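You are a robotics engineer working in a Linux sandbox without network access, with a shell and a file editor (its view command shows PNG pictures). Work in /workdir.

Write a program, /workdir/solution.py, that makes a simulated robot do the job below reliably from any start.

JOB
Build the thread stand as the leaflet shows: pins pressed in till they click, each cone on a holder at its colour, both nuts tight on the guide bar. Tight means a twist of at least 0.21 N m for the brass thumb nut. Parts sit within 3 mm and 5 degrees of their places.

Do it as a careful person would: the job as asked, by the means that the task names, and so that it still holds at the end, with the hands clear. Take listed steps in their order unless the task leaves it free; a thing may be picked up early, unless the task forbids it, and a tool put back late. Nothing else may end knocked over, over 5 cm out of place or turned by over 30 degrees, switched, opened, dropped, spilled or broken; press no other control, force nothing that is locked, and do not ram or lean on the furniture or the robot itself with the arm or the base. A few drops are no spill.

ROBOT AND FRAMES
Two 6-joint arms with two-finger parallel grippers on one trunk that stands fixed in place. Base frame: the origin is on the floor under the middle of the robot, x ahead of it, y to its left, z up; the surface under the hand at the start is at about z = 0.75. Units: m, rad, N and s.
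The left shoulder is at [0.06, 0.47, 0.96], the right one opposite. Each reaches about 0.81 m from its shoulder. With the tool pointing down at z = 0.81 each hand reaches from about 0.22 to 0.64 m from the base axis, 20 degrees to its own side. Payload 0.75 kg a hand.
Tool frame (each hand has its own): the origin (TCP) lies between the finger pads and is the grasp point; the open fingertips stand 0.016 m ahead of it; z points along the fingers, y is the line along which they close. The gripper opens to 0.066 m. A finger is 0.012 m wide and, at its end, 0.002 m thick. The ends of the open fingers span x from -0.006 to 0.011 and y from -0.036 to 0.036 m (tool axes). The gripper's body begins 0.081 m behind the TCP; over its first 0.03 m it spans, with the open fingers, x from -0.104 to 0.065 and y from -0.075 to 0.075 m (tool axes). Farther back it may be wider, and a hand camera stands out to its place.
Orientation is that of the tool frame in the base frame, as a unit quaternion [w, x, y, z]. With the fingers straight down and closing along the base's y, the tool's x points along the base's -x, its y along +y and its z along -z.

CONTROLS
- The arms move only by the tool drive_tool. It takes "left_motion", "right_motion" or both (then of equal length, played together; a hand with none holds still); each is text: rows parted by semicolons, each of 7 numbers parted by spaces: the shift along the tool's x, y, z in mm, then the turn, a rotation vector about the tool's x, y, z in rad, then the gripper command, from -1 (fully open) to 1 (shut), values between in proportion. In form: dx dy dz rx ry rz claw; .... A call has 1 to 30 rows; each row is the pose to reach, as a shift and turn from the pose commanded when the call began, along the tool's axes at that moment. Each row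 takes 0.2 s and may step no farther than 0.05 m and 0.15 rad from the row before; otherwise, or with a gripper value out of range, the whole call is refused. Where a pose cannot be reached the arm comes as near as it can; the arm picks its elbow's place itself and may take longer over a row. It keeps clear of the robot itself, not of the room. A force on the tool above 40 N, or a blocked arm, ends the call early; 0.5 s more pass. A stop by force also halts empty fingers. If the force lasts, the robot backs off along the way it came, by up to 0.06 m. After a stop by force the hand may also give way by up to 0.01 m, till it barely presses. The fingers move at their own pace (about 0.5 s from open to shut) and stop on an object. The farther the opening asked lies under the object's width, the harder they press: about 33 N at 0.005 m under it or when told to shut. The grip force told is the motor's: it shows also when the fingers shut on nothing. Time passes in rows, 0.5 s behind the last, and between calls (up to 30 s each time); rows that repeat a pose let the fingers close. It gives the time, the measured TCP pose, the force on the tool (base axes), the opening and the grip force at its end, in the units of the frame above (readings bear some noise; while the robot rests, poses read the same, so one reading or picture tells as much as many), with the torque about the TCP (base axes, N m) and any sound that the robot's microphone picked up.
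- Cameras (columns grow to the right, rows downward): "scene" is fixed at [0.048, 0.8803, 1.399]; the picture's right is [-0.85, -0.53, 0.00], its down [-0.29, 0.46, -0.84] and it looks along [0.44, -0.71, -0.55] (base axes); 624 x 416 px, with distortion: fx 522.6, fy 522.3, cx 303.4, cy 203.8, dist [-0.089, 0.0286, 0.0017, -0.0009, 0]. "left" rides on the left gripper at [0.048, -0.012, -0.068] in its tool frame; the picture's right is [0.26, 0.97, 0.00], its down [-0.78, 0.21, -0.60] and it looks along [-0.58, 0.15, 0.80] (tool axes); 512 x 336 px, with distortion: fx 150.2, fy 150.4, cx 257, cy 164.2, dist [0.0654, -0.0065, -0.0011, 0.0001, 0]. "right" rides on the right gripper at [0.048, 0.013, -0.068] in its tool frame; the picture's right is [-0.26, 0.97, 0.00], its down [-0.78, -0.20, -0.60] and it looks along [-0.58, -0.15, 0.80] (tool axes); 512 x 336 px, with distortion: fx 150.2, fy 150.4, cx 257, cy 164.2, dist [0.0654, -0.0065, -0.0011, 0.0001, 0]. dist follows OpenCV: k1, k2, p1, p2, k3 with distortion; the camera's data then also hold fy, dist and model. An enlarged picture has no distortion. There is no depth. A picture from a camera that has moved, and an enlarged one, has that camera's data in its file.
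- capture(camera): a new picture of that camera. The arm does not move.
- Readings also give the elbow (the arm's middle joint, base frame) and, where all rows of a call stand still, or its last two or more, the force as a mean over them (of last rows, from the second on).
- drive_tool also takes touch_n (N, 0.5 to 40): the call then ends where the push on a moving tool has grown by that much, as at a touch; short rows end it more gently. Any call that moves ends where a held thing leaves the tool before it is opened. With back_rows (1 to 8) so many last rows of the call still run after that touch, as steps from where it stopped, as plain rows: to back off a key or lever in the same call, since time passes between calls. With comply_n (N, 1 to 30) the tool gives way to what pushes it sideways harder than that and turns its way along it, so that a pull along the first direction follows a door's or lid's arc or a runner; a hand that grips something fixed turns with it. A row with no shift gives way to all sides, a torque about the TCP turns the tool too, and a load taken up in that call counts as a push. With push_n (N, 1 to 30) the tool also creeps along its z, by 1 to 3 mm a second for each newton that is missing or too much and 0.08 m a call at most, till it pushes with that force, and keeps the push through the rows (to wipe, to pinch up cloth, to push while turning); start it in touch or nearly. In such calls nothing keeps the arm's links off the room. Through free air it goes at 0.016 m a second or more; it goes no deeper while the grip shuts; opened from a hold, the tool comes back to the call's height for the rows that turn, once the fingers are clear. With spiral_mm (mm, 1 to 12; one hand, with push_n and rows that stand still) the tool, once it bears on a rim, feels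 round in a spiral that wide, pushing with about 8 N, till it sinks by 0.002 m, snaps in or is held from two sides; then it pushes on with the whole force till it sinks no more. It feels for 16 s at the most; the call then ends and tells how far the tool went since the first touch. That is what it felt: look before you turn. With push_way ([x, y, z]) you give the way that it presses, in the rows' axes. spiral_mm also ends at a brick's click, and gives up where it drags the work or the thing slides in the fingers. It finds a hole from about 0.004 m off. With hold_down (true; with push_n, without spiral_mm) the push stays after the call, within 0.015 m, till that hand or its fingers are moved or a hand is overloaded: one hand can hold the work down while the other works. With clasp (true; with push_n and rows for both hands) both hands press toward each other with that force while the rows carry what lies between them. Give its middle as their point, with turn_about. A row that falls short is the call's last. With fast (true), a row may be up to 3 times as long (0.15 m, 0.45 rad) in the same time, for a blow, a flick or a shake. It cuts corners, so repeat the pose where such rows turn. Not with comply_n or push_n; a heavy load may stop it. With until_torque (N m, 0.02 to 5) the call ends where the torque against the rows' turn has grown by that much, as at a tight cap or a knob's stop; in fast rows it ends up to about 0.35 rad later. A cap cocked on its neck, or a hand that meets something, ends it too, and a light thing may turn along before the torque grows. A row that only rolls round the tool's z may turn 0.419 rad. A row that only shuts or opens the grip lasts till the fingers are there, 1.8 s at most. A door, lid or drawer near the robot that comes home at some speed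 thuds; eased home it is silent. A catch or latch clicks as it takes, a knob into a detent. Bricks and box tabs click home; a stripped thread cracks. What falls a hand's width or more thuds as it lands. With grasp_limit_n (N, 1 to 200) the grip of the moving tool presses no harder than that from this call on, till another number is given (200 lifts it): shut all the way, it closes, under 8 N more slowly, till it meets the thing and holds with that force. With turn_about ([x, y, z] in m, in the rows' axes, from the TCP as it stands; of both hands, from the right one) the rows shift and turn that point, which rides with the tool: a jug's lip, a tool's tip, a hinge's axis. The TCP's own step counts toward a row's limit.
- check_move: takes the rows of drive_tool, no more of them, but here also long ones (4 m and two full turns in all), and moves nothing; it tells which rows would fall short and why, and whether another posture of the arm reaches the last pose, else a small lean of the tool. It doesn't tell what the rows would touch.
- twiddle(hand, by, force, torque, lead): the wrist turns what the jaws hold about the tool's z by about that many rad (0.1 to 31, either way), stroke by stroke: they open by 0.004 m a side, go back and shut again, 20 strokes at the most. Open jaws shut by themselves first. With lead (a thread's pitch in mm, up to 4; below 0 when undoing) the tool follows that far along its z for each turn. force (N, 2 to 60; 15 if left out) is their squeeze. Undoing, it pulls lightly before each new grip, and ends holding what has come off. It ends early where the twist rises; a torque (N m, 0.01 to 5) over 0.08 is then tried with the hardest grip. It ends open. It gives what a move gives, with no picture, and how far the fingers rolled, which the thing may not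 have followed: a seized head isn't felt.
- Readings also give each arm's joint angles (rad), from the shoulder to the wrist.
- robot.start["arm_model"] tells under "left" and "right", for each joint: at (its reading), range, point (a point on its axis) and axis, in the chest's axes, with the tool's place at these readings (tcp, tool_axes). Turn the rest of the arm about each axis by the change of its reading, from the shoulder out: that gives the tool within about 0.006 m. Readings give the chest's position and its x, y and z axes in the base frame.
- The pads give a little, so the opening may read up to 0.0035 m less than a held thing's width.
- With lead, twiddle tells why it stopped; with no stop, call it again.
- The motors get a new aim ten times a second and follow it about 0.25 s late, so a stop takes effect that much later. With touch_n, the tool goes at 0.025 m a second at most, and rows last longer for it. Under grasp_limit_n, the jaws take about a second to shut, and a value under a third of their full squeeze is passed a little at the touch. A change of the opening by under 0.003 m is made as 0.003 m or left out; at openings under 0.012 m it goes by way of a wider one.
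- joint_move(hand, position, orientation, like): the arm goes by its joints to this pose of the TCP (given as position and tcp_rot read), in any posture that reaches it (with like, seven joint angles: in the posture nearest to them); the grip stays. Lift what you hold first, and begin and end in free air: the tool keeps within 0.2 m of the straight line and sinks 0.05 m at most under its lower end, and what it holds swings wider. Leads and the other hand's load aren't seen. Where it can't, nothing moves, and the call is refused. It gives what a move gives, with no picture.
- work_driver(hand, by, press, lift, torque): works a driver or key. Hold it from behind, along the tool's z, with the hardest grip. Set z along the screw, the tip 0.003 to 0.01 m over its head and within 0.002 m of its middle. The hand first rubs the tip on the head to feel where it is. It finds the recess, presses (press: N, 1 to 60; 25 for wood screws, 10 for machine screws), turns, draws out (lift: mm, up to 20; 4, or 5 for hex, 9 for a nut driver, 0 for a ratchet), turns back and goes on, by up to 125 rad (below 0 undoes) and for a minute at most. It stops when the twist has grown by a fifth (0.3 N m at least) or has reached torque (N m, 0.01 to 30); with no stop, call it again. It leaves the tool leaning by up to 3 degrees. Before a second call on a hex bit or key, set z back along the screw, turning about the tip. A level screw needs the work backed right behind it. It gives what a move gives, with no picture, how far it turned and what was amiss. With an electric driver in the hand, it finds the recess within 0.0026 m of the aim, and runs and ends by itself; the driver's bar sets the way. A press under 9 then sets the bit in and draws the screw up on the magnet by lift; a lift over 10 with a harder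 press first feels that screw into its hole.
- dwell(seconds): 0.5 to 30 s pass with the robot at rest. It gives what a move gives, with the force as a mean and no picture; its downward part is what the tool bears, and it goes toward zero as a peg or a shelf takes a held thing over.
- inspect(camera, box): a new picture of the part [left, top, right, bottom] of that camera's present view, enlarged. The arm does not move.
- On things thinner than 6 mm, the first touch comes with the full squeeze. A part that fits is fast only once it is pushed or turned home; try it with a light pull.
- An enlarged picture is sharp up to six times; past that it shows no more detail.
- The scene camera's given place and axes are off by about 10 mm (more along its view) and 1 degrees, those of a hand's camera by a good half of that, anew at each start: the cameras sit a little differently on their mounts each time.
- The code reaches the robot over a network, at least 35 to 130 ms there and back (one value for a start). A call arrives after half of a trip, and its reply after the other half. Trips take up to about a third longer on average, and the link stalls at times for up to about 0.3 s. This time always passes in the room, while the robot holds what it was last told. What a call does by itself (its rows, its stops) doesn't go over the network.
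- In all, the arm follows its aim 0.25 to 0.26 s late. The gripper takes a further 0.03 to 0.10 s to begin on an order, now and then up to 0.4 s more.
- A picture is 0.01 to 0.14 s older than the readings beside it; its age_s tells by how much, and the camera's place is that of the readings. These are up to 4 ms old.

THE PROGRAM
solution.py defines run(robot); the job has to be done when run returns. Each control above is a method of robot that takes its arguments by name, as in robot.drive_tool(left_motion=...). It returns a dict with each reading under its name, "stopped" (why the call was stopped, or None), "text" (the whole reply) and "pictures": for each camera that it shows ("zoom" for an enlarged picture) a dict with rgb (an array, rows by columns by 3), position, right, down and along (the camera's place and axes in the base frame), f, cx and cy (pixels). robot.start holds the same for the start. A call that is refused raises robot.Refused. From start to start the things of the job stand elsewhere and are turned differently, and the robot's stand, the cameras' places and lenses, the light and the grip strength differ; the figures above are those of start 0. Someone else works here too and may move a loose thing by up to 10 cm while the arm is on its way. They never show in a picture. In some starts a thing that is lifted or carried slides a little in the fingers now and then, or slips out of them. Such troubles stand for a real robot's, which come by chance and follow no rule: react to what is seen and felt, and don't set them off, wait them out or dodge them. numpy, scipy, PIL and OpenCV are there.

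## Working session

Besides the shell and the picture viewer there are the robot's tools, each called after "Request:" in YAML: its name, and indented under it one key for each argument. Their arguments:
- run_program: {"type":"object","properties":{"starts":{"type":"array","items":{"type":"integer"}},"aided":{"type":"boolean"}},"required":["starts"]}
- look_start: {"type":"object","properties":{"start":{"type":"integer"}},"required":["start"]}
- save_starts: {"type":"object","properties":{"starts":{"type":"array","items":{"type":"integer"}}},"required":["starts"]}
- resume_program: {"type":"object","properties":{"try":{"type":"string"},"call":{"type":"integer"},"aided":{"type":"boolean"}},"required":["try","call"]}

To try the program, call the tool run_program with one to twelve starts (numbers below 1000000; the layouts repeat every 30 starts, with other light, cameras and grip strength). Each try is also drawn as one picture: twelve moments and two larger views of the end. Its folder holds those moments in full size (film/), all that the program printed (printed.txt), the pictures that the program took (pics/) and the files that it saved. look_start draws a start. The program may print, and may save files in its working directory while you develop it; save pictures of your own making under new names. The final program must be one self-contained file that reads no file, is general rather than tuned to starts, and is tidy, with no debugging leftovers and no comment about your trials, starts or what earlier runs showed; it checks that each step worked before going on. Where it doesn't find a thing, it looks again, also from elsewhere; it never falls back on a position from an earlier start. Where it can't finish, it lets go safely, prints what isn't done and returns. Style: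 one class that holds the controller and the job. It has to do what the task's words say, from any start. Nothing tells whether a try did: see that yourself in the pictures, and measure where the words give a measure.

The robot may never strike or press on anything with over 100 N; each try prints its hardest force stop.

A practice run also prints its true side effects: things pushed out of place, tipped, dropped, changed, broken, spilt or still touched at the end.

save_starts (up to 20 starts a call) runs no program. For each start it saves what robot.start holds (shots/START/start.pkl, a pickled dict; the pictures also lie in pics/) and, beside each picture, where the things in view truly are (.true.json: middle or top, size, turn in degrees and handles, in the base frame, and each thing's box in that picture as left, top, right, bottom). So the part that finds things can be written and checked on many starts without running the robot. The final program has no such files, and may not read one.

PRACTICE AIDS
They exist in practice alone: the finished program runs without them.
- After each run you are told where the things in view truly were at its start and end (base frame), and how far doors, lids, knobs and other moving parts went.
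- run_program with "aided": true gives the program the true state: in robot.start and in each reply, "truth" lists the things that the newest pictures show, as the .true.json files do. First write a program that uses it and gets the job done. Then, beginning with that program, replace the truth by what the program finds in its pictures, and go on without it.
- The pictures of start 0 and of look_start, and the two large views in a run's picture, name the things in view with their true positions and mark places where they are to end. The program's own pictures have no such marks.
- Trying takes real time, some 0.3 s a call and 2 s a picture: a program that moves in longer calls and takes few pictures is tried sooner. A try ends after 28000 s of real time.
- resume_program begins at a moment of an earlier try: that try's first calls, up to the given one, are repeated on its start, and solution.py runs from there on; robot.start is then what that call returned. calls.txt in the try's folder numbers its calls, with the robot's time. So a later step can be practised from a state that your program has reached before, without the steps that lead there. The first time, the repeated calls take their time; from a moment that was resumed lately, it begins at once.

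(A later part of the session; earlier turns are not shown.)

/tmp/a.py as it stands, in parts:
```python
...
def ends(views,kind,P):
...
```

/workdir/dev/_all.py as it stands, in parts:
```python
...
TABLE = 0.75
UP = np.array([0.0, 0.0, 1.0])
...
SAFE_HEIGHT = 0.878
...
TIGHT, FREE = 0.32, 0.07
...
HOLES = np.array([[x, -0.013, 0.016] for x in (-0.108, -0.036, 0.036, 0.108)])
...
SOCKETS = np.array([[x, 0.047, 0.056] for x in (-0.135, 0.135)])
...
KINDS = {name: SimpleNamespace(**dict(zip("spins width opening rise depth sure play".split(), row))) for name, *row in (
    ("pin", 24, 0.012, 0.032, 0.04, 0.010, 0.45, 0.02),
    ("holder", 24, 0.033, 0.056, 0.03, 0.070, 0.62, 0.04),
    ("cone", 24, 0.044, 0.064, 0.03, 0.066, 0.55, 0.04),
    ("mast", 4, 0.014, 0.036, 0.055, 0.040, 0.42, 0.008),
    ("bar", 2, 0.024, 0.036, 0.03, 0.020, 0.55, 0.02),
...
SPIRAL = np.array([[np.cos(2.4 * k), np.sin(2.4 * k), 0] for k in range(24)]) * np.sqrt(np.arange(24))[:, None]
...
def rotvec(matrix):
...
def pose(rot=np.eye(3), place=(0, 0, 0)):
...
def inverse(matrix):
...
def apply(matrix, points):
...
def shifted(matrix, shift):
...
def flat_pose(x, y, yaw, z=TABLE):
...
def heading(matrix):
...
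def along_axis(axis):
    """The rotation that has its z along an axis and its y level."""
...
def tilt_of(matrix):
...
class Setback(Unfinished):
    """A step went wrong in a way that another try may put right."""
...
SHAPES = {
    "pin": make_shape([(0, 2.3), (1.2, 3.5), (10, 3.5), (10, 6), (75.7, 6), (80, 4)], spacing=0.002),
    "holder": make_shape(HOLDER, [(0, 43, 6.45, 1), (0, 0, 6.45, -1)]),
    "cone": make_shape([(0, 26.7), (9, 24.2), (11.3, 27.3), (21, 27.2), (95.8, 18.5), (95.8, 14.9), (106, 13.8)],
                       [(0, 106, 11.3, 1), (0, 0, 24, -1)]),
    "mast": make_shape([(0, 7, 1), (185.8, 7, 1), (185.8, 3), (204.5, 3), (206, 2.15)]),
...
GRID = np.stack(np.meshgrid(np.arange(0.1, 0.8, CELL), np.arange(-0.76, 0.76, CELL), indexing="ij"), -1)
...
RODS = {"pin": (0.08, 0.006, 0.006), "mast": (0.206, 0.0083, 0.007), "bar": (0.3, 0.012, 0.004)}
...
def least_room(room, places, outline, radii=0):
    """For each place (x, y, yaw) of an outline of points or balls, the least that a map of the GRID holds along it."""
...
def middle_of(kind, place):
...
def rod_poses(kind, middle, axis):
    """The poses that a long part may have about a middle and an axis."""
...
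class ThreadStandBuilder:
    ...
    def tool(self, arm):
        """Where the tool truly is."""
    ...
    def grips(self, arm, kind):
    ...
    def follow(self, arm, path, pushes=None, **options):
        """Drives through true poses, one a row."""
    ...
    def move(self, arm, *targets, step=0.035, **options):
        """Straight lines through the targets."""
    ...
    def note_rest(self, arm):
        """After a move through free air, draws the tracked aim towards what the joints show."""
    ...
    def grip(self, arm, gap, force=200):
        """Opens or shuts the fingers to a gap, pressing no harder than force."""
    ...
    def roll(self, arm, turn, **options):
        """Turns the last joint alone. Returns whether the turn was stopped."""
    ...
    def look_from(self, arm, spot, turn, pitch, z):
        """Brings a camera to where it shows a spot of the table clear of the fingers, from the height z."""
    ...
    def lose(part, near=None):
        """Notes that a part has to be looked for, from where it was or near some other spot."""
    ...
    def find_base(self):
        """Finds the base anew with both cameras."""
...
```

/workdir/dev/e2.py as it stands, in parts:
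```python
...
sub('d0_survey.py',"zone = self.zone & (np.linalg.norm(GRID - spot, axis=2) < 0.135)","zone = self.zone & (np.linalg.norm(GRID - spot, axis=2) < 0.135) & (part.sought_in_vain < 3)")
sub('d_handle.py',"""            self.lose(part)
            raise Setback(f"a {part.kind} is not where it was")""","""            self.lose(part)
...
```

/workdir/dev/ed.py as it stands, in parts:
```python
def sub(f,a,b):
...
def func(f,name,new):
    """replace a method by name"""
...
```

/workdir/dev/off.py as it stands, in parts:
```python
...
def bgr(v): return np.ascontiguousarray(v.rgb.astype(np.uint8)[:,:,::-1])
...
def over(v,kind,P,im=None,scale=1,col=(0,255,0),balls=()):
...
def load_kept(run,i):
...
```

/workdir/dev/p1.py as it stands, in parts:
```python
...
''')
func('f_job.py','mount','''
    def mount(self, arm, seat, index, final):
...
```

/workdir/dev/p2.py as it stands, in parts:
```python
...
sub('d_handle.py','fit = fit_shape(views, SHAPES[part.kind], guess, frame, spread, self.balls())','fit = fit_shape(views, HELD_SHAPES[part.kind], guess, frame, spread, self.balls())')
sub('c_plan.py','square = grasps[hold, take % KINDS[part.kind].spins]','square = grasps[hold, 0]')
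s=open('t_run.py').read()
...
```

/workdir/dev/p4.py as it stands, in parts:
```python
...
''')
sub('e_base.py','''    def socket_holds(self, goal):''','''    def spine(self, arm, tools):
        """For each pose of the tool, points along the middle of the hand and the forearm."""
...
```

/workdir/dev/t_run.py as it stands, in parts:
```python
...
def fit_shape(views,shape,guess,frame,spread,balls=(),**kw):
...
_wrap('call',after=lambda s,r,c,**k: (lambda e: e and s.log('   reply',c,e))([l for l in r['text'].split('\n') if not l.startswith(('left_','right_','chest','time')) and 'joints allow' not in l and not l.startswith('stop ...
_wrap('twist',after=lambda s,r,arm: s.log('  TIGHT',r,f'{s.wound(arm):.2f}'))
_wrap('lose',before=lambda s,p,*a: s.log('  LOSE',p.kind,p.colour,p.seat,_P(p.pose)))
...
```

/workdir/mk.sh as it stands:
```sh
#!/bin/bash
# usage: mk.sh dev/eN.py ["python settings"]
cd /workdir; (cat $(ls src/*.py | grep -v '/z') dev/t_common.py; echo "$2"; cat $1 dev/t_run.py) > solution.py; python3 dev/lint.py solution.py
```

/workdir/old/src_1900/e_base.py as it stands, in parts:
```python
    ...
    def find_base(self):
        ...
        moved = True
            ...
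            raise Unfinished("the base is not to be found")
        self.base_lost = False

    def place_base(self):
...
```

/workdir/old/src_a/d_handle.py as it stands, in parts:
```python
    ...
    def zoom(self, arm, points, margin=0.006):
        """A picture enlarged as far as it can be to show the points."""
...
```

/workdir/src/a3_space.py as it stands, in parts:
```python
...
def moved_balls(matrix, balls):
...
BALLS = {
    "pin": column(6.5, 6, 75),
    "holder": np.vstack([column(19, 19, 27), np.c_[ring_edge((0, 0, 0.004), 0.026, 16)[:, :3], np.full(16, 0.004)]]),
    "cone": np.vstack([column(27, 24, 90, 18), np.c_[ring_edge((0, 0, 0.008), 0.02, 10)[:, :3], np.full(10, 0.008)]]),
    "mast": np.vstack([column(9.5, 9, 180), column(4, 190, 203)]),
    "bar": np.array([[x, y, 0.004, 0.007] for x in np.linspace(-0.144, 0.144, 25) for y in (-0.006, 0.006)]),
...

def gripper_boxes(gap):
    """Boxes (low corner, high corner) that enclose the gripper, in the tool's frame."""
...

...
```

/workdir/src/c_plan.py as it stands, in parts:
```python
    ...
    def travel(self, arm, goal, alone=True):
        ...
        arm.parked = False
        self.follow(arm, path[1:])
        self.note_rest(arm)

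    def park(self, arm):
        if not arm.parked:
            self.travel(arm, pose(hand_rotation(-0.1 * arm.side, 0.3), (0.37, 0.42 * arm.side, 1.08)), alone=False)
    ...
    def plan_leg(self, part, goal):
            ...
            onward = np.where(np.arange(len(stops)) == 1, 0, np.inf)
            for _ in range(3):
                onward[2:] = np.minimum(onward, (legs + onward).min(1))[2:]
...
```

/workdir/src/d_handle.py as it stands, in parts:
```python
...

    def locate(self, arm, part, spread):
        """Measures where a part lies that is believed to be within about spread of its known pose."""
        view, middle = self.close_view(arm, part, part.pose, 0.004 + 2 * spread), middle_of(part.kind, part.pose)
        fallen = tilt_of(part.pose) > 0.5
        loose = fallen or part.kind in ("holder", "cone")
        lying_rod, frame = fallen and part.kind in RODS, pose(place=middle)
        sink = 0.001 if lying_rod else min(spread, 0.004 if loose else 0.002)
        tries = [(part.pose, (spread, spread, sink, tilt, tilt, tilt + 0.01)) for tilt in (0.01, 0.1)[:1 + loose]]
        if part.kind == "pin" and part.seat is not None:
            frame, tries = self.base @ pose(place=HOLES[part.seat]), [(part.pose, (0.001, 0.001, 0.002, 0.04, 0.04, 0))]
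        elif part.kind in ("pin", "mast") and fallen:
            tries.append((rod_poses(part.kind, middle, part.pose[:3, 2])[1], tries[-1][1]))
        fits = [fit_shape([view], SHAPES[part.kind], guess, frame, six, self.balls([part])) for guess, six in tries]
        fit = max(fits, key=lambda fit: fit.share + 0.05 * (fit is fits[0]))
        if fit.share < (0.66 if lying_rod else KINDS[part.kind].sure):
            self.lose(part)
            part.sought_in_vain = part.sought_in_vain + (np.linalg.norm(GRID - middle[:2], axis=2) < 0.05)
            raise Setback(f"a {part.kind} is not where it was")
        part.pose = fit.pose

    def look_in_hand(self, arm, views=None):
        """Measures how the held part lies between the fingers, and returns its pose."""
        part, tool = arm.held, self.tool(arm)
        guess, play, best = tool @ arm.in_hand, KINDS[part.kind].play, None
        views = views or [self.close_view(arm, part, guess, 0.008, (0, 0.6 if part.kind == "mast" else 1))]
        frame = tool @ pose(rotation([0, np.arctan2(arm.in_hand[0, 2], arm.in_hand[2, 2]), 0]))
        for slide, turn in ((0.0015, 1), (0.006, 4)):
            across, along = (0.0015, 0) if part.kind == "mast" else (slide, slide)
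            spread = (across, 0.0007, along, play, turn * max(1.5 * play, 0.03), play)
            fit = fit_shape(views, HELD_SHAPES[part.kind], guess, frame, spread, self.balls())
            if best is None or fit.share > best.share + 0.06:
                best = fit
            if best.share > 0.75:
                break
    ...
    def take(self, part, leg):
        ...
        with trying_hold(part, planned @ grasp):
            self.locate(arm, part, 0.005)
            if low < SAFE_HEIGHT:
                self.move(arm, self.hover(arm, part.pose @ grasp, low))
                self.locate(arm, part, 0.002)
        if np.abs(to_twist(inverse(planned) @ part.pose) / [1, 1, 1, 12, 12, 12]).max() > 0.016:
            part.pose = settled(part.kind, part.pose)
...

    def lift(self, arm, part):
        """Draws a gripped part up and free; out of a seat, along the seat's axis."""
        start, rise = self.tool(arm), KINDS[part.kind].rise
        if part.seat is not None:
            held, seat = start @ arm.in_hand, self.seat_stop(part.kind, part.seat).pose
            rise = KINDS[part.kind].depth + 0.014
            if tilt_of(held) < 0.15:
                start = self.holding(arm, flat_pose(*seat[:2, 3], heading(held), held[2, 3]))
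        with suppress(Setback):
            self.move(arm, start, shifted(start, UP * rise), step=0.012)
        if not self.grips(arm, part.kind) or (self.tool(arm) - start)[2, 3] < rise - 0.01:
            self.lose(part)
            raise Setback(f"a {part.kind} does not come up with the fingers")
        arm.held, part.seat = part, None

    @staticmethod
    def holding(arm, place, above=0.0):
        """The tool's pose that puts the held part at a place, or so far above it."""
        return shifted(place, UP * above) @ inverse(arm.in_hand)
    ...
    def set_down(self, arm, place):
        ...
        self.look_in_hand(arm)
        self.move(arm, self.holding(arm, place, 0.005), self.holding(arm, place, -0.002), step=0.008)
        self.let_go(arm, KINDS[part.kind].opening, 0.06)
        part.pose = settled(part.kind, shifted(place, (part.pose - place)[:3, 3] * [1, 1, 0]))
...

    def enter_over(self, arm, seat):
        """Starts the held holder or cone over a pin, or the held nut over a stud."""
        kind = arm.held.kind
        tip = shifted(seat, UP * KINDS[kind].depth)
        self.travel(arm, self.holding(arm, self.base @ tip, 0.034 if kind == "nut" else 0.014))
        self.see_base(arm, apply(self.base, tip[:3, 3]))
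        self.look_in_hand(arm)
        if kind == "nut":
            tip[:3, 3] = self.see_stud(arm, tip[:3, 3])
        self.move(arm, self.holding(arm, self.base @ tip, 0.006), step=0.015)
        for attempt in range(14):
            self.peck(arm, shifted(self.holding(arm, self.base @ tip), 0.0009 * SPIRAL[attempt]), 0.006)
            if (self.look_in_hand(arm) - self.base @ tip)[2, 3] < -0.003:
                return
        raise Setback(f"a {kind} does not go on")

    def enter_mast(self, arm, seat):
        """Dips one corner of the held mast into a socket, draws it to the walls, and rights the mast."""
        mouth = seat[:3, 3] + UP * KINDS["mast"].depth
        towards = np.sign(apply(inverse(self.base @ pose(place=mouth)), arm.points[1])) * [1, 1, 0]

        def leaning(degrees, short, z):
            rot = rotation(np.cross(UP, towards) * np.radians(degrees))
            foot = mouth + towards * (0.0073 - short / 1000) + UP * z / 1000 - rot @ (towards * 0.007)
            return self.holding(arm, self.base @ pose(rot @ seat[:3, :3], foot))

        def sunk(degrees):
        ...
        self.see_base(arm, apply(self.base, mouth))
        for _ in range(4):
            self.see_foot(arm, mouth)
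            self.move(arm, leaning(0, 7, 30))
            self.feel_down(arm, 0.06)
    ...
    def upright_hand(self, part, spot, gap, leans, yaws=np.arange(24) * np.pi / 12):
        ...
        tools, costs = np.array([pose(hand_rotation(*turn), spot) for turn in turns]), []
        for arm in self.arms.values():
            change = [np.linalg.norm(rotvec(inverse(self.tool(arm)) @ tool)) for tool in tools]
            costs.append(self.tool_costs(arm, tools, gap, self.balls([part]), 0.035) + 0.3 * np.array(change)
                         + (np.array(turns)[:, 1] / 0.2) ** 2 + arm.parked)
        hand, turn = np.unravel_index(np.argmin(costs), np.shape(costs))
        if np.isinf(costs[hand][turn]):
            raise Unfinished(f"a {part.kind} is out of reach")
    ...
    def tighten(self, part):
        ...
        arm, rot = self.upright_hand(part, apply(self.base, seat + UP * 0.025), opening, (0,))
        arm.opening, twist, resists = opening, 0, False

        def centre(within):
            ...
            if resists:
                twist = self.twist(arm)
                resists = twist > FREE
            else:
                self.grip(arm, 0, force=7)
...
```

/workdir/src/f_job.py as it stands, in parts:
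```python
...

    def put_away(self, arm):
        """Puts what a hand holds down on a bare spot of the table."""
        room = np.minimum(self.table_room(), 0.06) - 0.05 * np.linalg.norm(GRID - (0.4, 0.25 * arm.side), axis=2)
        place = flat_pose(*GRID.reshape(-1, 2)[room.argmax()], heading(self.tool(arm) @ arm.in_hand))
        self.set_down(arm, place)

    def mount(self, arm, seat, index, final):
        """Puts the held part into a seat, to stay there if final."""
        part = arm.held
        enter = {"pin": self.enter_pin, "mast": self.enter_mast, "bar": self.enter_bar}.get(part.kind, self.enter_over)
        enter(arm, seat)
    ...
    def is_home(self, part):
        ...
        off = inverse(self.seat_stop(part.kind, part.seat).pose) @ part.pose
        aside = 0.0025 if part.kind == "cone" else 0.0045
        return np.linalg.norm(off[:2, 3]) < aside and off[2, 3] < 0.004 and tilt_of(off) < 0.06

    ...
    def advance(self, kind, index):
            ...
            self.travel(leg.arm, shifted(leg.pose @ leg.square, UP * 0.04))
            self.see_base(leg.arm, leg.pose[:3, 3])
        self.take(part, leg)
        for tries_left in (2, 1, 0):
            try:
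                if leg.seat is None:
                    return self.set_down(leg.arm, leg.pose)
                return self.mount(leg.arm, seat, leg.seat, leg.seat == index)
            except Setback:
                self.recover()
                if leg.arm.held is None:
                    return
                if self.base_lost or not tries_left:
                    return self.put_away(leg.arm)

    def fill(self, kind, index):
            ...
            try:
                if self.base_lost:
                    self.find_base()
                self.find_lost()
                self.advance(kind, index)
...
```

View /workdir/v.png

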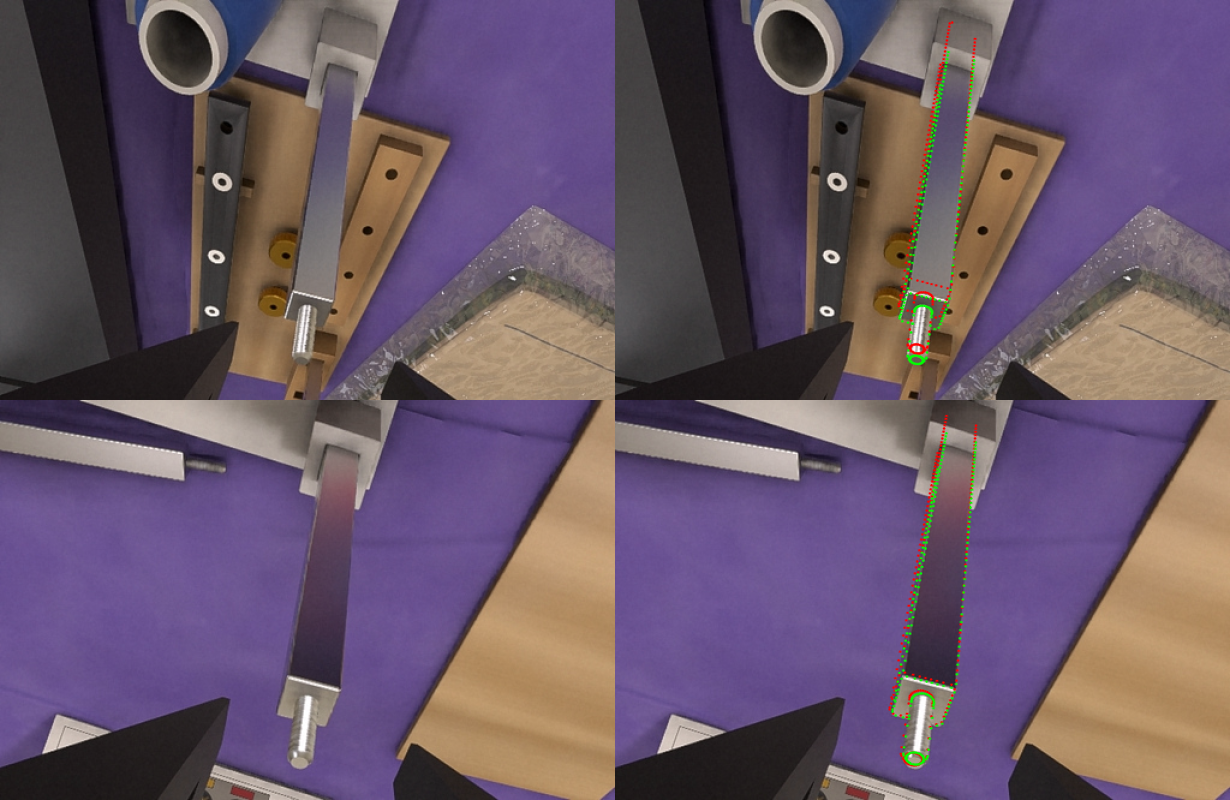

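```bash
cd /workdir && cp -r src old/src_2100 && cd dev && cat ed.py && grep -n 'def least_room' -A8 ../src/a*.py | cut -d- -f3- && grep -n 'def map_at' -A6 ../src/a*.py | cut -d- -f3- && cat > e1.py <<'E'
from ed import *
func('d_handle.py','locate','''    def locate(self, arm, part, spread):
        """Measures where a part lies that is believed to be within about spread of its known pose."""
        view, middle = self.close_view(arm, part, part.pose, 0.004 + 2 * spread), middle_of(part.kind, part.pose)
        fallen = tilt_of(part.pose) > 0.5
        loose = fallen or part.kind in ("holder", "cone")
        lying_rod, frame = fallen and part.kind in RODS, pose(place=middle)
        sink = 0.001 if lying_rod else min(spread, 0.004 if loose else 0.002)
        tries = [(spread, spread, sink, tilt, tilt, tilt + 0.01) for tilt in (0.01, 0.1)[:1 + loose]]
        if part.kind == "pin" and part.seat is not None:
            frame, tries = self.base @ pose(place=HOLES[part.seat]), [(0.001, 0.001, 0.002, 0.04, 0.04, 0)]
        if part.kind == "mast" and part.seat is not None:
            frame, tries = self.base @ pose(place=SOCKETS[part.seat]), [(0.002, 0.002, 0.002, 0.015, 0.015, 0.02)]
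        fits = [fit_shape([view], SHAPES[part.kind], part.pose, frame, six, self.balls([part])) for six in tries]
        fit = max(fits, key=lambda fit: fit.share + 0.05 * (fit is fits[0]) - 20 * buried(part.kind, fit.pose))
        if fit.share < (0.62 if lying_rod else KINDS[part.kind].sure):
            self.lose(part)
            part.sought_in_vain = part.sought_in_vain + (np.linalg.norm(GRID - middle[:2], axis=2) < 0.05)
            raise Setback(f"a {part.kind} is not where it was")
        part.pose = fit.pose

    def tell_ends(self, arm, part):
        """Makes sure which way round a fallen pin or mast lies, and how far along, from close pictures of its ends."""
        shape, middle, axis = SHAPES[part.kind], middle_of(part.kind, part.pose), part.pose[:3, 2]
        reach = 0.012 + 0.08 * shape.height
        views = [self.zoom(arm, end + np.outer((-reach, reach), axis), 0.008)
                 for end in apply(part.pose, (UP * 0, UP * shape.height))]
        spread = (0.001, 0.003, 0.06 * shape.height, 0.002 / shape.height, 0.001 / shape.height, 0.03)
        same, turned = (fit_shape(views, shape, guess, pose(along_axis(axis), middle), spread, self.balls([part]))
                        for guess in (part.pose, rod_poses(part.kind, middle, axis)[1]))
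        best = turned if turned.share > same.share + 0.07 else same
        if best.share > 0.6:
            part.pose = best.pose
''')
sub('d_handle.py','''            self.locate(arm, part, 0.005)
            if low < SAFE_HEIGHT:
''','''            self.locate(arm, part, 0.005)
            if part.kind in ("pin", "mast") and tilt_of(part.pose) > 0.5:
                self.tell_ends(arm, part)
            if low < SAFE_HEIGHT:
''')
func('d_handle.py','lift','''    def lift(self, arm, part):
        """Draws a gripped part up and free; out of a seat, along the seat's axis."""
        gripped = start = self.tool(arm)
        rise = KINDS[part.kind].rise
        if part.seat is not None:
            held, seat = start @ arm.in_hand, self.seat_stop(part.kind, part.seat).pose
            rise = KINDS[part.kind].depth + 0.014
            if tilt_of(held) < 0.15 and part.kind != "mast":
                start = self.holding(arm, flat_pose(*seat[:2, 3], heading(held), held[2, 3]))
        with suppress(Setback):
            self.move(arm, start, shifted(start, UP * rise), step=0.012)
        if not self.grips(arm, part.kind) or (self.tool(arm) - start)[2, 3] < rise - 0.01:
            self.lose(part)
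            if self.grips(arm, part.kind):
                self.move(arm, gripped, step=0.012)
            raise Setback(f"a {part.kind} does not come up with the fingers")
        arm.held, part.seat = part, None
''')
sub('d_handle.py','''        self.move(arm, self.holding(arm, place, 0.005), self.holding(arm, place, -0.002), step=0.008)
''','''        self.move(arm, self.holding(arm, place, 0.01), step=0.012)
        with suppress(Setback):
            self.move(arm, self.holding(arm, place, -0.002), step=0.004)
''')
func('d_handle.py','enter_over','''    def enter_over(self, arm, seat):
        """Starts the held holder or cone over a pin, or the held nut over a stud.

        Pins and studs have play, so after a miss every other peck aims where the hand may have dragged the tip.
        """
        kind = arm.held.kind
        tip = shifted(seat, UP * KINDS[kind].depth)
        self.travel(arm, self.holding(arm, self.base @ tip, 0.034 if kind == "nut" else 0.014))
        self.see_base(arm, apply(self.base, tip[:3, 3]))
        self.look_in_hand(arm)
        if kind == "nut":
            tip[:3, 3] = self.see_stud(arm, tip[:3, 3])
        self.settle(arm, self.holding(arm, self.base @ tip, 0.007), 0.0012)
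        in_hand, drags = arm.in_hand, []
        for attempt in range(20):
            offset = 0.001 * SPIRAL[attempt // 2] + (np.mean(drags, 0) if attempt % 2 else 0)
            target = shifted(self.holding(arm, self.base @ tip), offset)
            self.peck(arm, target, 0.006)
            drags.append((self.tool(arm) - target)[:3, 3] * [1, 1, 0])
            held = self.look_in_hand(arm)
            if (held - self.base @ tip)[2, 3] < -0.003 and tilt_of(held) < 0.2:
                return
            if tilt_of(inverse(in_hand) @ arm.in_hand) > 0.45:
                break
        raise Setback(f"a {kind} does not go on")
''')
sub('d_handle.py','''        mouth = seat[:3, 3] + UP * KINDS["mast"].depth
        towards''','''        mouth, offset = seat[:3, 3] + UP * KINDS["mast"].depth, np.zeros(3)
        towards''')
sub('d_handle.py','''foot = mouth + towards * (0.0073''','''foot = mouth + offset + towards * (0.0073''')
sub('d_handle.py','''        for _ in range(4):
            self.see_foot(arm, mouth)
            self.move(arm, leaning(0, 7, 30))''','''        for offset in towards * np.array([[0, 0, 0], [2, 2, 0], [-2, -2, 0], [2, -2, 0], [-2, 2, 0]]) / 1000:
            self.see_foot(arm, mouth)
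            self.move(arm, leaning(0, 7, 30))''')
func('d_handle.py','twist','''    def twist(self, arm, patience):
        """Grips a nut hard and turns it on in small steps, till it is tight or still runs free after so many.

        Returns the twist.
        """
        self.grip(arm, 0)
        for step in range(patience + 10):
            self.roll(arm, 0.045)
            twist = self.reading[arm.hand + "_moment"][2]
            if twist > TIGHT or (step >= patience and twist < FREE):
                break
        return twist
''')
sub('d_handle.py','''        arm.opening, twist, resists = opening, 0, False
''','''        arm.opening, twist, resists, patience = opening, 0, False, 4
''')
sub('d_handle.py','''                twist = self.twist(arm)
                resists = twist > FREE
''','''                twist = self.twist(arm, patience)
                resists, patience = twist > FREE, min(patience + 12, 52)
''')
sub('c_plan.py','''        self.follow(arm, path[1:])
        self.note_rest(arm)
''','''        self.follow(arm, path[1:])
        self.note_rest(arm)
        if np.linalg.norm(rotvec(inverse(goal) @ self.tool(arm))) > 0.15:
            raise Setback(f"the {arm.hand} hand does not turn as far as it should")
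''')
func('f_job.py','put_away','''    def put_away(self, arm):
        """Puts what a hand holds down on a bare spot of the table."""
        kind, room = arm.held.kind, self.table_room()
        ways = product(np.arange(0.27, 0.52, 0.03), arm.side * np.arange(-0.1, 0.6, 0.03), np.arange(8) * np.pi / 4)
        places = np.array([flat_pose(*way) for way in ways])
        spare = [least_room(room, np.zeros((1, 3)), moved_balls(place, BALLS[kind]), BALLS[kind][:, 3])[0]
                 for place in places]
        effort = self.tool_costs(arm, places @ inverse(arm.in_hand), KINDS[kind].opening, self.balls(), 0.03)
        self.set_down(arm, places[np.argmin(np.minimum(effort, 15) - 300 * np.minimum(spare, 0.04))])
''')
sub('f_job.py','''        aside = 0.0025 if part.kind == "cone" else 0.0045
''','''        aside = {"cone": 0.0025, "mast": 0.01}.get(part.kind, 0.0045)
''')
sub('f_job.py','''            self.see_base(leg.arm, leg.pose[:3, 3])
        self.take(part, leg)
''','''            self.see_base(leg.arm, leg.pose[:3, 3])
        if kind == "mast" and leg.seat is not None:
            # With a mast in the hand, the camera may look past the base.
            self.look_from(leg.arm, leg.pose[:3, 3], 0, 0.3, 0.97)
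            self.see_base(leg.arm, leg.pose[:3, 3])
        self.take(part, leg)
''')
sub('f_job.py','''                if self.base_lost or not tries_left:
                    return self.put_away(leg.arm)
''','''                if self.base_lost:
                    return
''')
sub('f_job.py','for tries_left in (2, 1, 0):','for _ in range(3):')
sub('f_job.py','''                if leg.arm.held is None:
                    return
                if self.base_lost:
                    return
''','''                if leg.arm.held is None or self.base_lost:
                    return
''')
sub('f_job.py','''                if self.base_lost:
                    self.find_base()
''','''                for arm in self.arms.values():
                    if arm.held is not None:
                        self.put_away(arm)
                if self.base_lost:
                    self.find_base()
''')
sub('a3_space.py','''def gripper_boxes(gap):''','''def buried(kind, place):
    """How far a pose puts a part deeper under the table top than errors of measurement explain."""
    balls = moved_balls(place, BALLS[kind])
    return max(TABLE - 0.007 - (balls[:, 2] - balls[:, 3]).min(), 0)


def gripper_boxes(gap):''')
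E
python e1.py && sed -i "s/_wrap('twist',after=lambda s,r,arm:/_wrap('tell_ends',after=lambda s,r,arm,p: s.log('  ENDS',_P(p.pose)))\n_wrap('twist',after=lambda s,r,arm,*a:/" t_run.py && cd .. && ./mk.sh dev/full.py && awk 'length>120' src/*.py; cat runs/073_start345/cp/index | cut -d' ' -f1 | tr '\n' ' '; grep 'ADVANCE pin\|!!' runs/073_start345/log.txt | head -14 | cut -c1-110; cat dev/full.py
```

```text
def sub(f,a,b):
    f='/workdir/src/'+f; s=open(f).read(); assert s.count(a)==1,(f,a,s.count(a)); open(f,'w').write(s.replace(a,b))
def func(f,name,new):
    """replace a method by name"""
    import re
    f='/workdir/src/'+f; s=open(f).read(); m=re.search(r'^( *)def '+name+r'\(.*?(?=^\1(?:def |@|# ---)|^\S|\Z)',s,re.S|re.M); assert m,name
    old=m.group(0); tail=old[len(old.rstrip('\n')):]
    open(f,'w').write(s[:m.start()]+new.strip('\n')+tail+s[m.end():])
../src/a4_maps.py:77:def least_room(room, places, outline, radii=0):
    """For each place (x, y, yaw) of an outline of points or balls, the least that a map of the GRID holds along it."""
    return (map_at(room, spots_on(places, outline)) - radii).min(1) - CELL / 2


def match_flat(views, patches, z, yaws):
    """Where a flat thing at the level z matches the views best: the score, and its pose on the table."""
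    maps = {name: seen_mean(colour_at(views, name, level_grid(z))).astype(np.float32)
            for name in {patch[0] for patch in patches}}
../src/a4_maps.py:67:def map_at(values, spots, order=1):
    """What a map of the GRID holds at some spots."""
    return ndimage.map_coordinates(values, np.moveaxis((spots - GRID[0, 0]) / CELL, -1, 0), order=order, mode="nearest")


def depth_in(cells):
    """How deep each cell lies within a set of cells; below zero outside it."""
ok 2484 lines
        self.base_lost, self.base_confirmed = False, np.abs(apply(self.base, HOLES) - apply(before, HOLES)).max() < 0.004
35 67 102 114 144 201 242 255 293 307 330 354 376 399 426 452 479 505 545 566 607 649 690 695 702 710 720 726 746 775 781 799 828 846 888 918 936 958 1121 1258 1280 1371 145 c67 ADVANCE pin 0
179 c102 ADVANCE pin 0
194 c114 ADVANCE pin 1
227 c144 ADVANCE pin 2
276 c185 !! Setback a move was cut short: out of reach
282 c191 !! Setback a move was cut short: out of reach
286 c193 !! Setback a move was cut short: out of reach
297 c201 ADVANCE pin 2
336 c242 ADVANCE pin 2
350 c255 ADVANCE pin 3
398 c293 ADVANCE pin 3
717 c554 !! Setback a mast does not come up with the fingers
891 c693 !! Setback the left arm does not reach [0.354 0.065 0.858]
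899 c700 !! Setback a mast lies otherwise than it seemed
def main(s,R,Lf):
    if not s.parts: s.survey()
    if not any(p.seat is not None for p in s.parts): s.place_base()
    for kind, seats in SEATS.items():
        side = 1 if kind in ("holder", "cone") else -1
        for index in np.argsort(side * apply(s.base, seats)[:, 1]):
            if not any(p.done and p.kind==kind and p.seat==index for p in s.parts): s.fill(kind, index)
        if kind==globals().get('STOP'): break
    for arm in s.arms.values(): s.park(arm)
```

```bash
cd /workdir/dev && cat > e2.py <<'E'
from ed import *
sub('f_job.py','''        kind, room = arm.held.kind, self.table_room()
        ways = product(np.arange(0.27, 0.52, 0.03), arm.side * np.arange(-0.1, 0.6, 0.03), np.arange(8) * np.pi / 4)
        places = np.array([flat_pose(*way) for way in ways])
        spare = [least_room(room, np.zeros((1, 3)), moved_balls(place, BALLS[kind]), BALLS[kind][:, 3])[0]
                 for place in places]
''','''        kind, across = arm.held.kind, arm.side * np.arange(-0.1, 0.6, 0.02)
        spots = np.array(list(product(np.arange(0.26, 0.53, 0.02), across, np.arange(8) * np.pi / 4)))
        places = np.array([flat_pose(*spot) for spot in spots])
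        spare = least_room(self.table_room(), spots, BALLS[kind], BALLS[kind][:, 3])
''')
sub('e_base.py','''self.base_lost, self.base_confirmed = False, np.abs(apply(self.base, HOLES) - apply(before, HOLES)).max() < 0.004''','''self.base_lost = False
        self.base_confirmed = np.abs(apply(self.base, HOLES) - apply(before, HOLES)).max() < 0.004''')
E
python e2.py; cd ..; grep -n 'def spots_on' -A5 src/a*.py | cut -d- -f3-; ./mk.sh dev/full.py "STOP='mast'"; awk 'length>120' src/*.py; sed -n '688,690p;545p' runs/073_start345/calls.txt | cut -c1-80; grep -n 'ADVANCE mast 0' runs/073_start339/log.txt; sed -n '510,512p' runs/073_start339/calls.txt | cut -c1-80
```

```text
src/a3_space.py:108:def spots_on(places, points):
    """Where points of the base lie on the table, for each of its places (x, y, yaw)."""
    spots = (places[:, :1] + 1j * places[:, 1:2]) + np.exp(1j * places[:, 2:]) * (points[:, 0] + 1j * points[:, 1])
    return np.stack([spots.real, spots.imag], -1)
ok 2484 lines
545 700.8 s inspect
688 884.3 s drive_tool
689 884.4 s capture
690 884.5 s inspect
608:712 c512 ADVANCE mast 0
510 712.2 s drive_tool
511 712.3 s capture
512 712.4 s inspect
```

Request:
resume_program:
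  try: "073_start345"
  call: 688

```text
start 345: the program ran to its end; ended at 1009 s after 87 calls; force stops 0; side effects: none; picture: runs/074_start345/film.png
truly, at the start (base frame, m): thread stand base middle [0.363, 0.137, 0.778], turned -74.0 degrees; cone holder middle [0.24, 0.375, 0.779], turned -90.0 degrees; red thread cone middle [0.279, 0.569, 0.803], turned 6.0 degrees; cone holder middle [0.32, 0.375, 0.779], turned -90.0 degrees; yellow thread cone middle [0.24, 0.465, 0.811], turned -90.0 degrees; cone holder middle [0.4, 0.375, 0.779], turned -90.0 degrees; green thread cone middle [0.467, 0.562, 0.803], turned 11.0 degrees; cone holder middle [0.48, 0.375, 0.779], turned -90.0 degrees; blue thread cone middle [0.32, 0.465, 0.811], turned -90.0 degrees; square mast middle [0.359, -0.303, 0.861], turned -90.0 degrees; square mast middle [0.359, -0.367, 0.861], turned -90.0 degrees; thread guide bar middle [0.252, -0.239, 0.772], turned -90.0 degrees; spool pin middle [0.358, -0.107, 0.8], turned -90.0 degrees; spool pin middle [0.358, -0.152, 0.8], turned -90.0 degrees; spool pin middle [0.358, -0.197, 0.8], turned -90.0 degrees; spool pin middle [0.359, -0.242, 0.8], turned -90.0 degrees
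truly, at the end (base frame, m): thread stand base middle [0.259, 0.089, 0.778], turned -90.0 degrees; cone holder middle [0.246, 0.197, 0.787], turned -115.0 degrees; red thread cone middle [0.247, 0.196, 0.823], turned -73.0 degrees; cone holder middle [0.246, 0.125, 0.787], turned -68.0 degrees; yellow thread cone middle [0.245, 0.126, 0.823], turned -150.0 degrees; cone holder middle [0.245, 0.053, 0.787], turned -125.0 degrees; green thread cone middle [0.244, 0.053, 0.823], turned -67.0 degrees; cone holder middle [0.246, -0.019, 0.787], turned -130.0 degrees; blue thread cone middle [0.246, -0.02, 0.823], turned -166.0 degrees; square mast middle [0.306, 0.224, 0.869], turned 90.0 degrees; square mast middle [0.306, -0.046, 0.869], turned -90.0 degrees; thread guide bar middle [0.253, -0.239, 0.772], turned -90.0 degrees; brass thumb nut middle [0.305, -0.189, 0.766], turned -90.0 degrees; brass thumb nut middle [0.306, -0.249, 0.766], turned -90.0 degrees; thread cone board middle [0.36, 0.42, 0.754], turned -90.0 degrees; mast board middle [0.309, -0.239, 0.768], turned -90.0 degrees
resume ('073_start345', 690)
done [4, 4, 4, 2, 0, 0] wall 154 cpu 7 sim 1008.6
```

```bash
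cd /workdir && grep 'ENDS\|LEG\|!!\|mast \[' runs/074_start345/log.txt | cut -c1-140 | head -24; sed -n '543,545p' runs/073_start345/calls.txt | cut -c1-60
```

```text
884 c690  LEG mast [369.0 -43.0 758.9] ax [-5.5 57.0] yaw 6 cost 28.3 left grasp 95 [-84 -0 6] to None [450.0 -3.0 757.0] ax [0.0 57.3] yaw 
891 c693       #253 mast [371.4 -43.0 758.0] ax [-5.5 57.0] yaw 7 sh 0.72 mv [2.4 0.0 -0.9]
891 c693       #254 mast [371.7 -43.2 756.3] ax [-5.7 57.0] yaw 16 sh 0.74 mv [2.7 -0.2 -2.7]
891 c695       #255 mast [371.8 -43.1 757.4] ax [-5.6 57.0] yaw 8 sh 0.73 mv [0.4 -0.1 -0.7]
891 c695       #256 mast [352.2 141.7 757.9] ax [5.6 -57.0] yaw -1 sh 0.75 mv [0.7 -20.4 -0.9]
891 c695   ENDS [371.8 -43.1 757.4] ax [-5.6 57.0] yaw 8
894 c697       #257 mast [371.8 -43.4 757.0] ax [-5.3 57.0] yaw 8 sh 0.76 mv [0.0 -0.4 -0.4]
894 c697       #258 mast [369.7 -42.8 757.8] ax [-5.3 57.0] yaw -170 sh 0.84 mv [-2.1 0.3 0.4]
899 c701       #259 mast [371.4 -42.8 813.0] ax [-5.3 57.0] yaw 21 sh 0.87 mv [1.1 -0.1 1.3]
903 c703       #260 mast [450.2 -2.0 783.8] ax [-0.1 57.3] yaw -109 sh 0.69 mv [-0.2 0.0 -2.0]
903 c703       #261 mast [450.3 -2.0 783.6] ax [-0.1 57.3] yaw -105 sh 0.69 mv [-0.2 0.1 -2.2]
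909 c709       #262 mast [452.6 -7.1 756.6] ax [0.5 57.3] yaw -176 sh 0.80 mv [-0.2 -1.2 -0.4]
909 c709       #263 mast [451.6 -5.6 758.1] ax [0.4 57.3] yaw 6 sh 0.80 mv [-1.2 0.3 1.1]
909 c709  LEG mast [452.6 -7.1 757.0] ax [0.5 57.3] yaw 179 cost 17.0 left grasp 102 [89 -42 -1] to None [450.0 -70.0 750.0] ax [0.0 -0.0] y
922 c713       #264 mast [449.7 -6.0 758.1] ax [-0.0 57.3] yaw 38 sh 0.71 mv [-2.9 1.1 1.1]
922 c713       #265 mast [449.7 -5.9 758.5] ax [-0.1 57.3] yaw 23 sh 0.84 mv [-2.9 1.2 1.5]
922 c715       #266 mast [449.5 -6.2 758.5] ax [-0.2 57.3] yaw 27 sh 0.71 mv [-0.2 -0.2 -0.0]
922 c715       #267 mast [448.9 179.5 755.2] ax [0.2 -57.3] yaw 39 sh 0.68 mv [-0.4 -20.5 0.2]
922 c715   ENDS [449.5 -6.2 758.5] ax [-0.2 57.3] yaw 27
924 c717       #268 mast [450.4 -5.7 759.0] ax [-0.1 57.3] yaw 22 sh 0.73 mv [0.9 0.4 0.5]
924 c717       #269 mast [450.5 -4.0 761.0] ax [-0.2 57.2] yaw 34 sh 0.86 mv [1.0 2.1 2.5]
930 c722       #270 mast [446.7 -4.5 814.2] ax [0.1 57.3] yaw -154 sh 0.66 mv [-1.1 0.1 -0.2]
930 c722       #271 mast [446.7 -4.5 814.2] ax [0.1 57.3] yaw -155 sh 0.66 mv [-1.1 0.1 -0.2]
944 c726       #272 mast [447.5 -65.5 776.9] ax [0.4 -1.2] yaw -90 sh 0.72 mv [-0.7 2.6 -0.2]
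543 700.5 s drive_tool
544 700.6 s capture
545 700.8 s inspect
```

Request:
resume_program:
  try: "073_start345"
  call: 543

```text
start 345: the program ran to its end; ended at 807 s after 89 calls; force stops 0; side effects: none; picture: runs/075_start345/film.png
truly, at the start (base frame, m): thread stand base middle [0.363, 0.137, 0.778], turned -74.0 degrees; cone holder middle [0.24, 0.375, 0.779], turned -90.0 degrees; red thread cone middle [0.279, 0.569, 0.803], turned 6.0 degrees; cone holder middle [0.32, 0.375, 0.779], turned -90.0 degrees; yellow thread cone middle [0.24, 0.465, 0.811], turned -90.0 degrees; cone holder middle [0.4, 0.375, 0.779], turned -90.0 degrees; green thread cone middle [0.467, 0.562, 0.803], turned 11.0 degrees; cone holder middle [0.48, 0.375, 0.779], turned -90.0 degrees; blue thread cone middle [0.32, 0.465, 0.811], turned -90.0 degrees; square mast middle [0.359, -0.303, 0.861], turned -90.0 degrees; square mast middle [0.359, -0.367, 0.861], turned -90.0 degrees; thread guide bar middle [0.252, -0.239, 0.772], turned -90.0 degrees; spool pin middle [0.358, -0.107, 0.8], turned -90.0 degrees; spool pin middle [0.358, -0.152, 0.8], turned -90.0 degrees; spool pin middle [0.358, -0.197, 0.8], turned -90.0 degrees; spool pin middle [0.359, -0.242, 0.8], turned -90.0 degrees
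truly, at the end (base frame, m): thread stand base middle [0.262, 0.085, 0.778], turned -90.0 degrees; cone holder middle [0.249, 0.192, 0.787], turned -116.0 degrees; red thread cone middle [0.249, 0.192, 0.823], turned -73.0 degrees; cone holder middle [0.249, 0.121, 0.787], turned -68.0 degrees; yellow thread cone middle [0.248, 0.122, 0.823], turned -151.0 degrees; cone holder middle [0.248, 0.048, 0.787], turned -125.0 degrees; green thread cone middle [0.248, 0.049, 0.823], turned -67.0 degrees; cone holder middle [0.248, -0.023, 0.787], turned -130.0 degrees; blue thread cone middle [0.249, -0.024, 0.823], turned -166.0 degrees; square mast middle [0.308, -0.051, 0.869], turned 0.0 degrees; square mast middle [0.309, 0.219, 0.869], turned 0.0 degrees; thread guide bar middle [0.253, -0.239, 0.772], turned -90.0 degrees; brass thumb nut middle [0.305, -0.189, 0.766], turned -90.0 degrees; brass thumb nut middle [0.306, -0.249, 0.766], turned -90.0 degrees; thread cone board middle [0.36, 0.42, 0.754], turned -90.0 degrees; mast board middle [0.309, -0.239, 0.768], turned -90.0 degrees
resume ('073_start345', 545)
done [4, 4, 4, 2, 0, 0] wall 172 cpu 5 sim 806.5
```

Request:
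resume_program:
  try: "073_start339"
  call: 510

```text
start 339: the program ran to its end; ended at 900 s after 178 calls; force stops 0; side effects: none; picture: runs/076_start339/film.png
truly, at the start (base frame, m): thread stand base middle [0.433, -0.018, 0.778], turned -67.0 degrees; cone holder middle [0.29, 0.225, 0.779], turned -90.0 degrees; red thread cone middle [0.479, 0.436, 0.803], turned 170.0 degrees; cone holder middle [0.37, 0.225, 0.779], turned -90.0 degrees; yellow thread cone middle [0.29, 0.315, 0.811], turned -90.0 degrees; cone holder middle [0.45, 0.225, 0.779], turned -90.0 degrees; green thread cone middle [0.562, 0.321, 0.811], turned -179.0 degrees; cone holder middle [0.53, 0.225, 0.779], turned -90.0 degrees; blue thread cone middle [0.304, 0.416, 0.803], turned 127.0 degrees; square mast middle [0.375, -0.424, 0.861], turned -90.0 degrees; square mast middle [0.375, -0.488, 0.861], turned -90.0 degrees; thread guide bar middle [0.269, -0.36, 0.772], turned -90.0 degrees; spool pin middle [0.375, -0.228, 0.8], turned -90.0 degrees; spool pin middle [0.375, -0.273, 0.8], turned -90.0 degrees; spool pin middle [0.375, -0.318, 0.8], turned -90.0 degrees; spool pin middle [0.375, -0.363, 0.8], turned -90.0 degrees
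truly, at the end (base frame, m): thread stand base middle [0.296, -0.036, 0.778], turned -90.0 degrees; cone holder middle [0.283, 0.072, 0.787], turned 132.0 degrees; red thread cone middle [0.283, 0.072, 0.823], turned 110.0 degrees; cone holder middle [0.283, 0.0, 0.787], turned -105.0 degrees; yellow thread cone middle [0.283, 0.0, 0.823], turned -123.0 degrees; cone holder middle [0.283, -0.072, 0.787], turned -128.0 degrees; green thread cone middle [0.283, -0.073, 0.823], turned 67.0 degrees; cone holder middle [0.283, -0.145, 0.787], turned -175.0 degrees; blue thread cone middle [0.284, -0.146, 0.823], turned 170.0 degrees; square mast middle [0.343, -0.171, 0.869], turned 0.0 degrees; square mast middle [0.343, 0.099, 0.869], turned -90.0 degrees; thread guide bar middle [0.269, -0.36, 0.772], turned -90.0 degrees; spool pin middle [0.283, 0.072, 0.797], turned -110.0 degrees; spool pin middle [0.283, 0.0, 0.796], turned -118.0 degrees; brass thumb nut middle [0.322, -0.31, 0.766], turned -90.0 degrees; brass thumb nut middle [0.334, -0.416, 0.766], turned 88.0 degrees
resume ('073_start339', 512)
done [4, 4, 4, 2, 0, 0] wall 331 cpu 8 sim 899.5
```

```bash
cd /workdir; grep 'ADVANCE\|!!\|base n\|foot\|LOWERED' runs/076_start339/log.txt | grep -v 'base n 0' | cut -c1-100 | head -44; cd dev; cat > vf2.py <<'E'
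from off import *
run,ids=sys.argv[1],sys.argv[2:]
rows=[]
for i in ids:
    d=load_kept(run,i); kind,guess,frame,spread,balls,f=d['fit']; ims=[]
    for v in d['views']:
        k=300/v.rgb.shape[0]
        raw=cv2.resize(bgr(v),None,fx=k,fy=k,interpolation=cv2.INTER_AREA)
        ims.append(over(v,kind,f.pose,im=raw,scale=k,balls=balls))
    rows.append(np.hstack(ims))
w=max(i.shape[1] for i in rows)
cv2.imwrite('/workdir/v.png',np.vstack([np.pad(i,((0,0),(0,w-i.shape[1]),(0,0))) for i in rows]))
E
python vf2.py ../runs/074_start345 255 256 266
```

```text
712 c512 ADVANCE mast 0
721 c515       #186 base n 74 sh 0.99 mv [-0.4 -0.5 1.1 0.1 0.1 0.1]
740 c526      foot [7.1 10.1 37.5]
752 c539       #193 base n 11 sh 1.00 mv [-1.0 0.6 0.0 -0.0 -0.0 -0.0]
752 c539      foot [9.5 5.0 6.5]
755 c543       #195 base n 9 sh 0.64 mv [0.0 -0.2 0.0 0.0 0.0 0.0]
755 c543      foot [7.1 6.0 2.1]
758 c546       #197 base n 9 sh 0.41 mv [-0.0 0.2 0.0 -0.0 -0.0 0.0]
758 c546      foot [0.4 -2.1 1.2]
760 c549      foot [7.7 7.4 35.0]
772 c562       #201 base n 7 sh 1.00 mv [0.0 -0.1 -0.0 -0.0 -0.0 -0.0]
772 c562      foot [8.3 3.4 8.2]
774 c566       #203 base n 5 sh 1.00 mv [-0.2 0.2 -0.0 0.0 -0.0 -0.0]
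774 c566      foot [4.0 5.4 4.5]
778 c569       #205 base n 7 sh 0.41 mv [-0.6 0.0 -0.0 0.0 0.0 0.0]
778 c569      foot [-2.2 -3.4 1.4]
780 c572      foot [5.4 5.2 37.5]
792 c585      foot [12.4 9.7 7.8]
794 c589       #211 base n 4 sh 0.67 mv [0.0 0.3 -0.0 0.0 -0.0 -0.0]
794 c589      foot [9.5 11.7 2.8]
797 c592       #213 base n 6 sh 0.50 mv [0.4 -0.2 -0.0 -0.0 -0.0 0.0]
797 c592      foot [0.8 1.6 1.4]
800 c595      foot [7.2 5.7 37.2]
812 c609      foot [11.8 8.4 8.4]
815 c613       #219 base n 7 sh 0.88 mv [0.1 0.4 -0.0 0.0 -0.0 -0.0]
815 c613      foot [9.8 3.5 3.4]
818 c616       #221 base n 5 sh 0.71 mv [-0.3 0.3 -0.0 -0.0 -0.0 -0.0]
818 c616      foot [1.4 -8.6 0.6]
820 c619      foot [8.8 3.8 36.3]
832 c632      foot [9.5 8.2 9.7]
834 c636      foot [5.7 7.6 3.0]
838 c639       #229 base n 4 sh 0.80 mv [-0.8 0.3 -0.0 -0.0 0.0 0.0]
838 c639      foot [-0.3 1.3 -2.3]
843 c642   LOWERED mast [0.3 0.3 0.1]
847 c646       #230 base n 13 sh 0.76 mv [0.6 -0.0 0.3 0.0 0.0 0.1]
847 c647 ADVANCE mast 1
851 c650       #232 base n 179 sh 0.99 mv [0.9 -0.6 0.0 0.2 -0.1 -0.1]
868 c659       #236 base n 67 sh 0.78 mv [0.6 0.0 0.2 -0.0 0.3 -0.0]
868 c661       #238 base n 30 sh 0.75 mv [-0.6 0.6 0.0 -0.0 0.0 0.0]
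868 c661      foot [7.5 6.1 34.6]
880 c674       #240 base n 26 sh 0.81 mv [-0.2 -0.1 0.0 0.0 -0.0 -0.0]
880 c674      foot [8.2 7.4 9.5]
882 c678       #242 base n 20 sh 0.67 mv [-0.1 -0.2 0.0 -0.0 0.0 0.0]
882 c678      foot [5.5 6.3 2.9]
```

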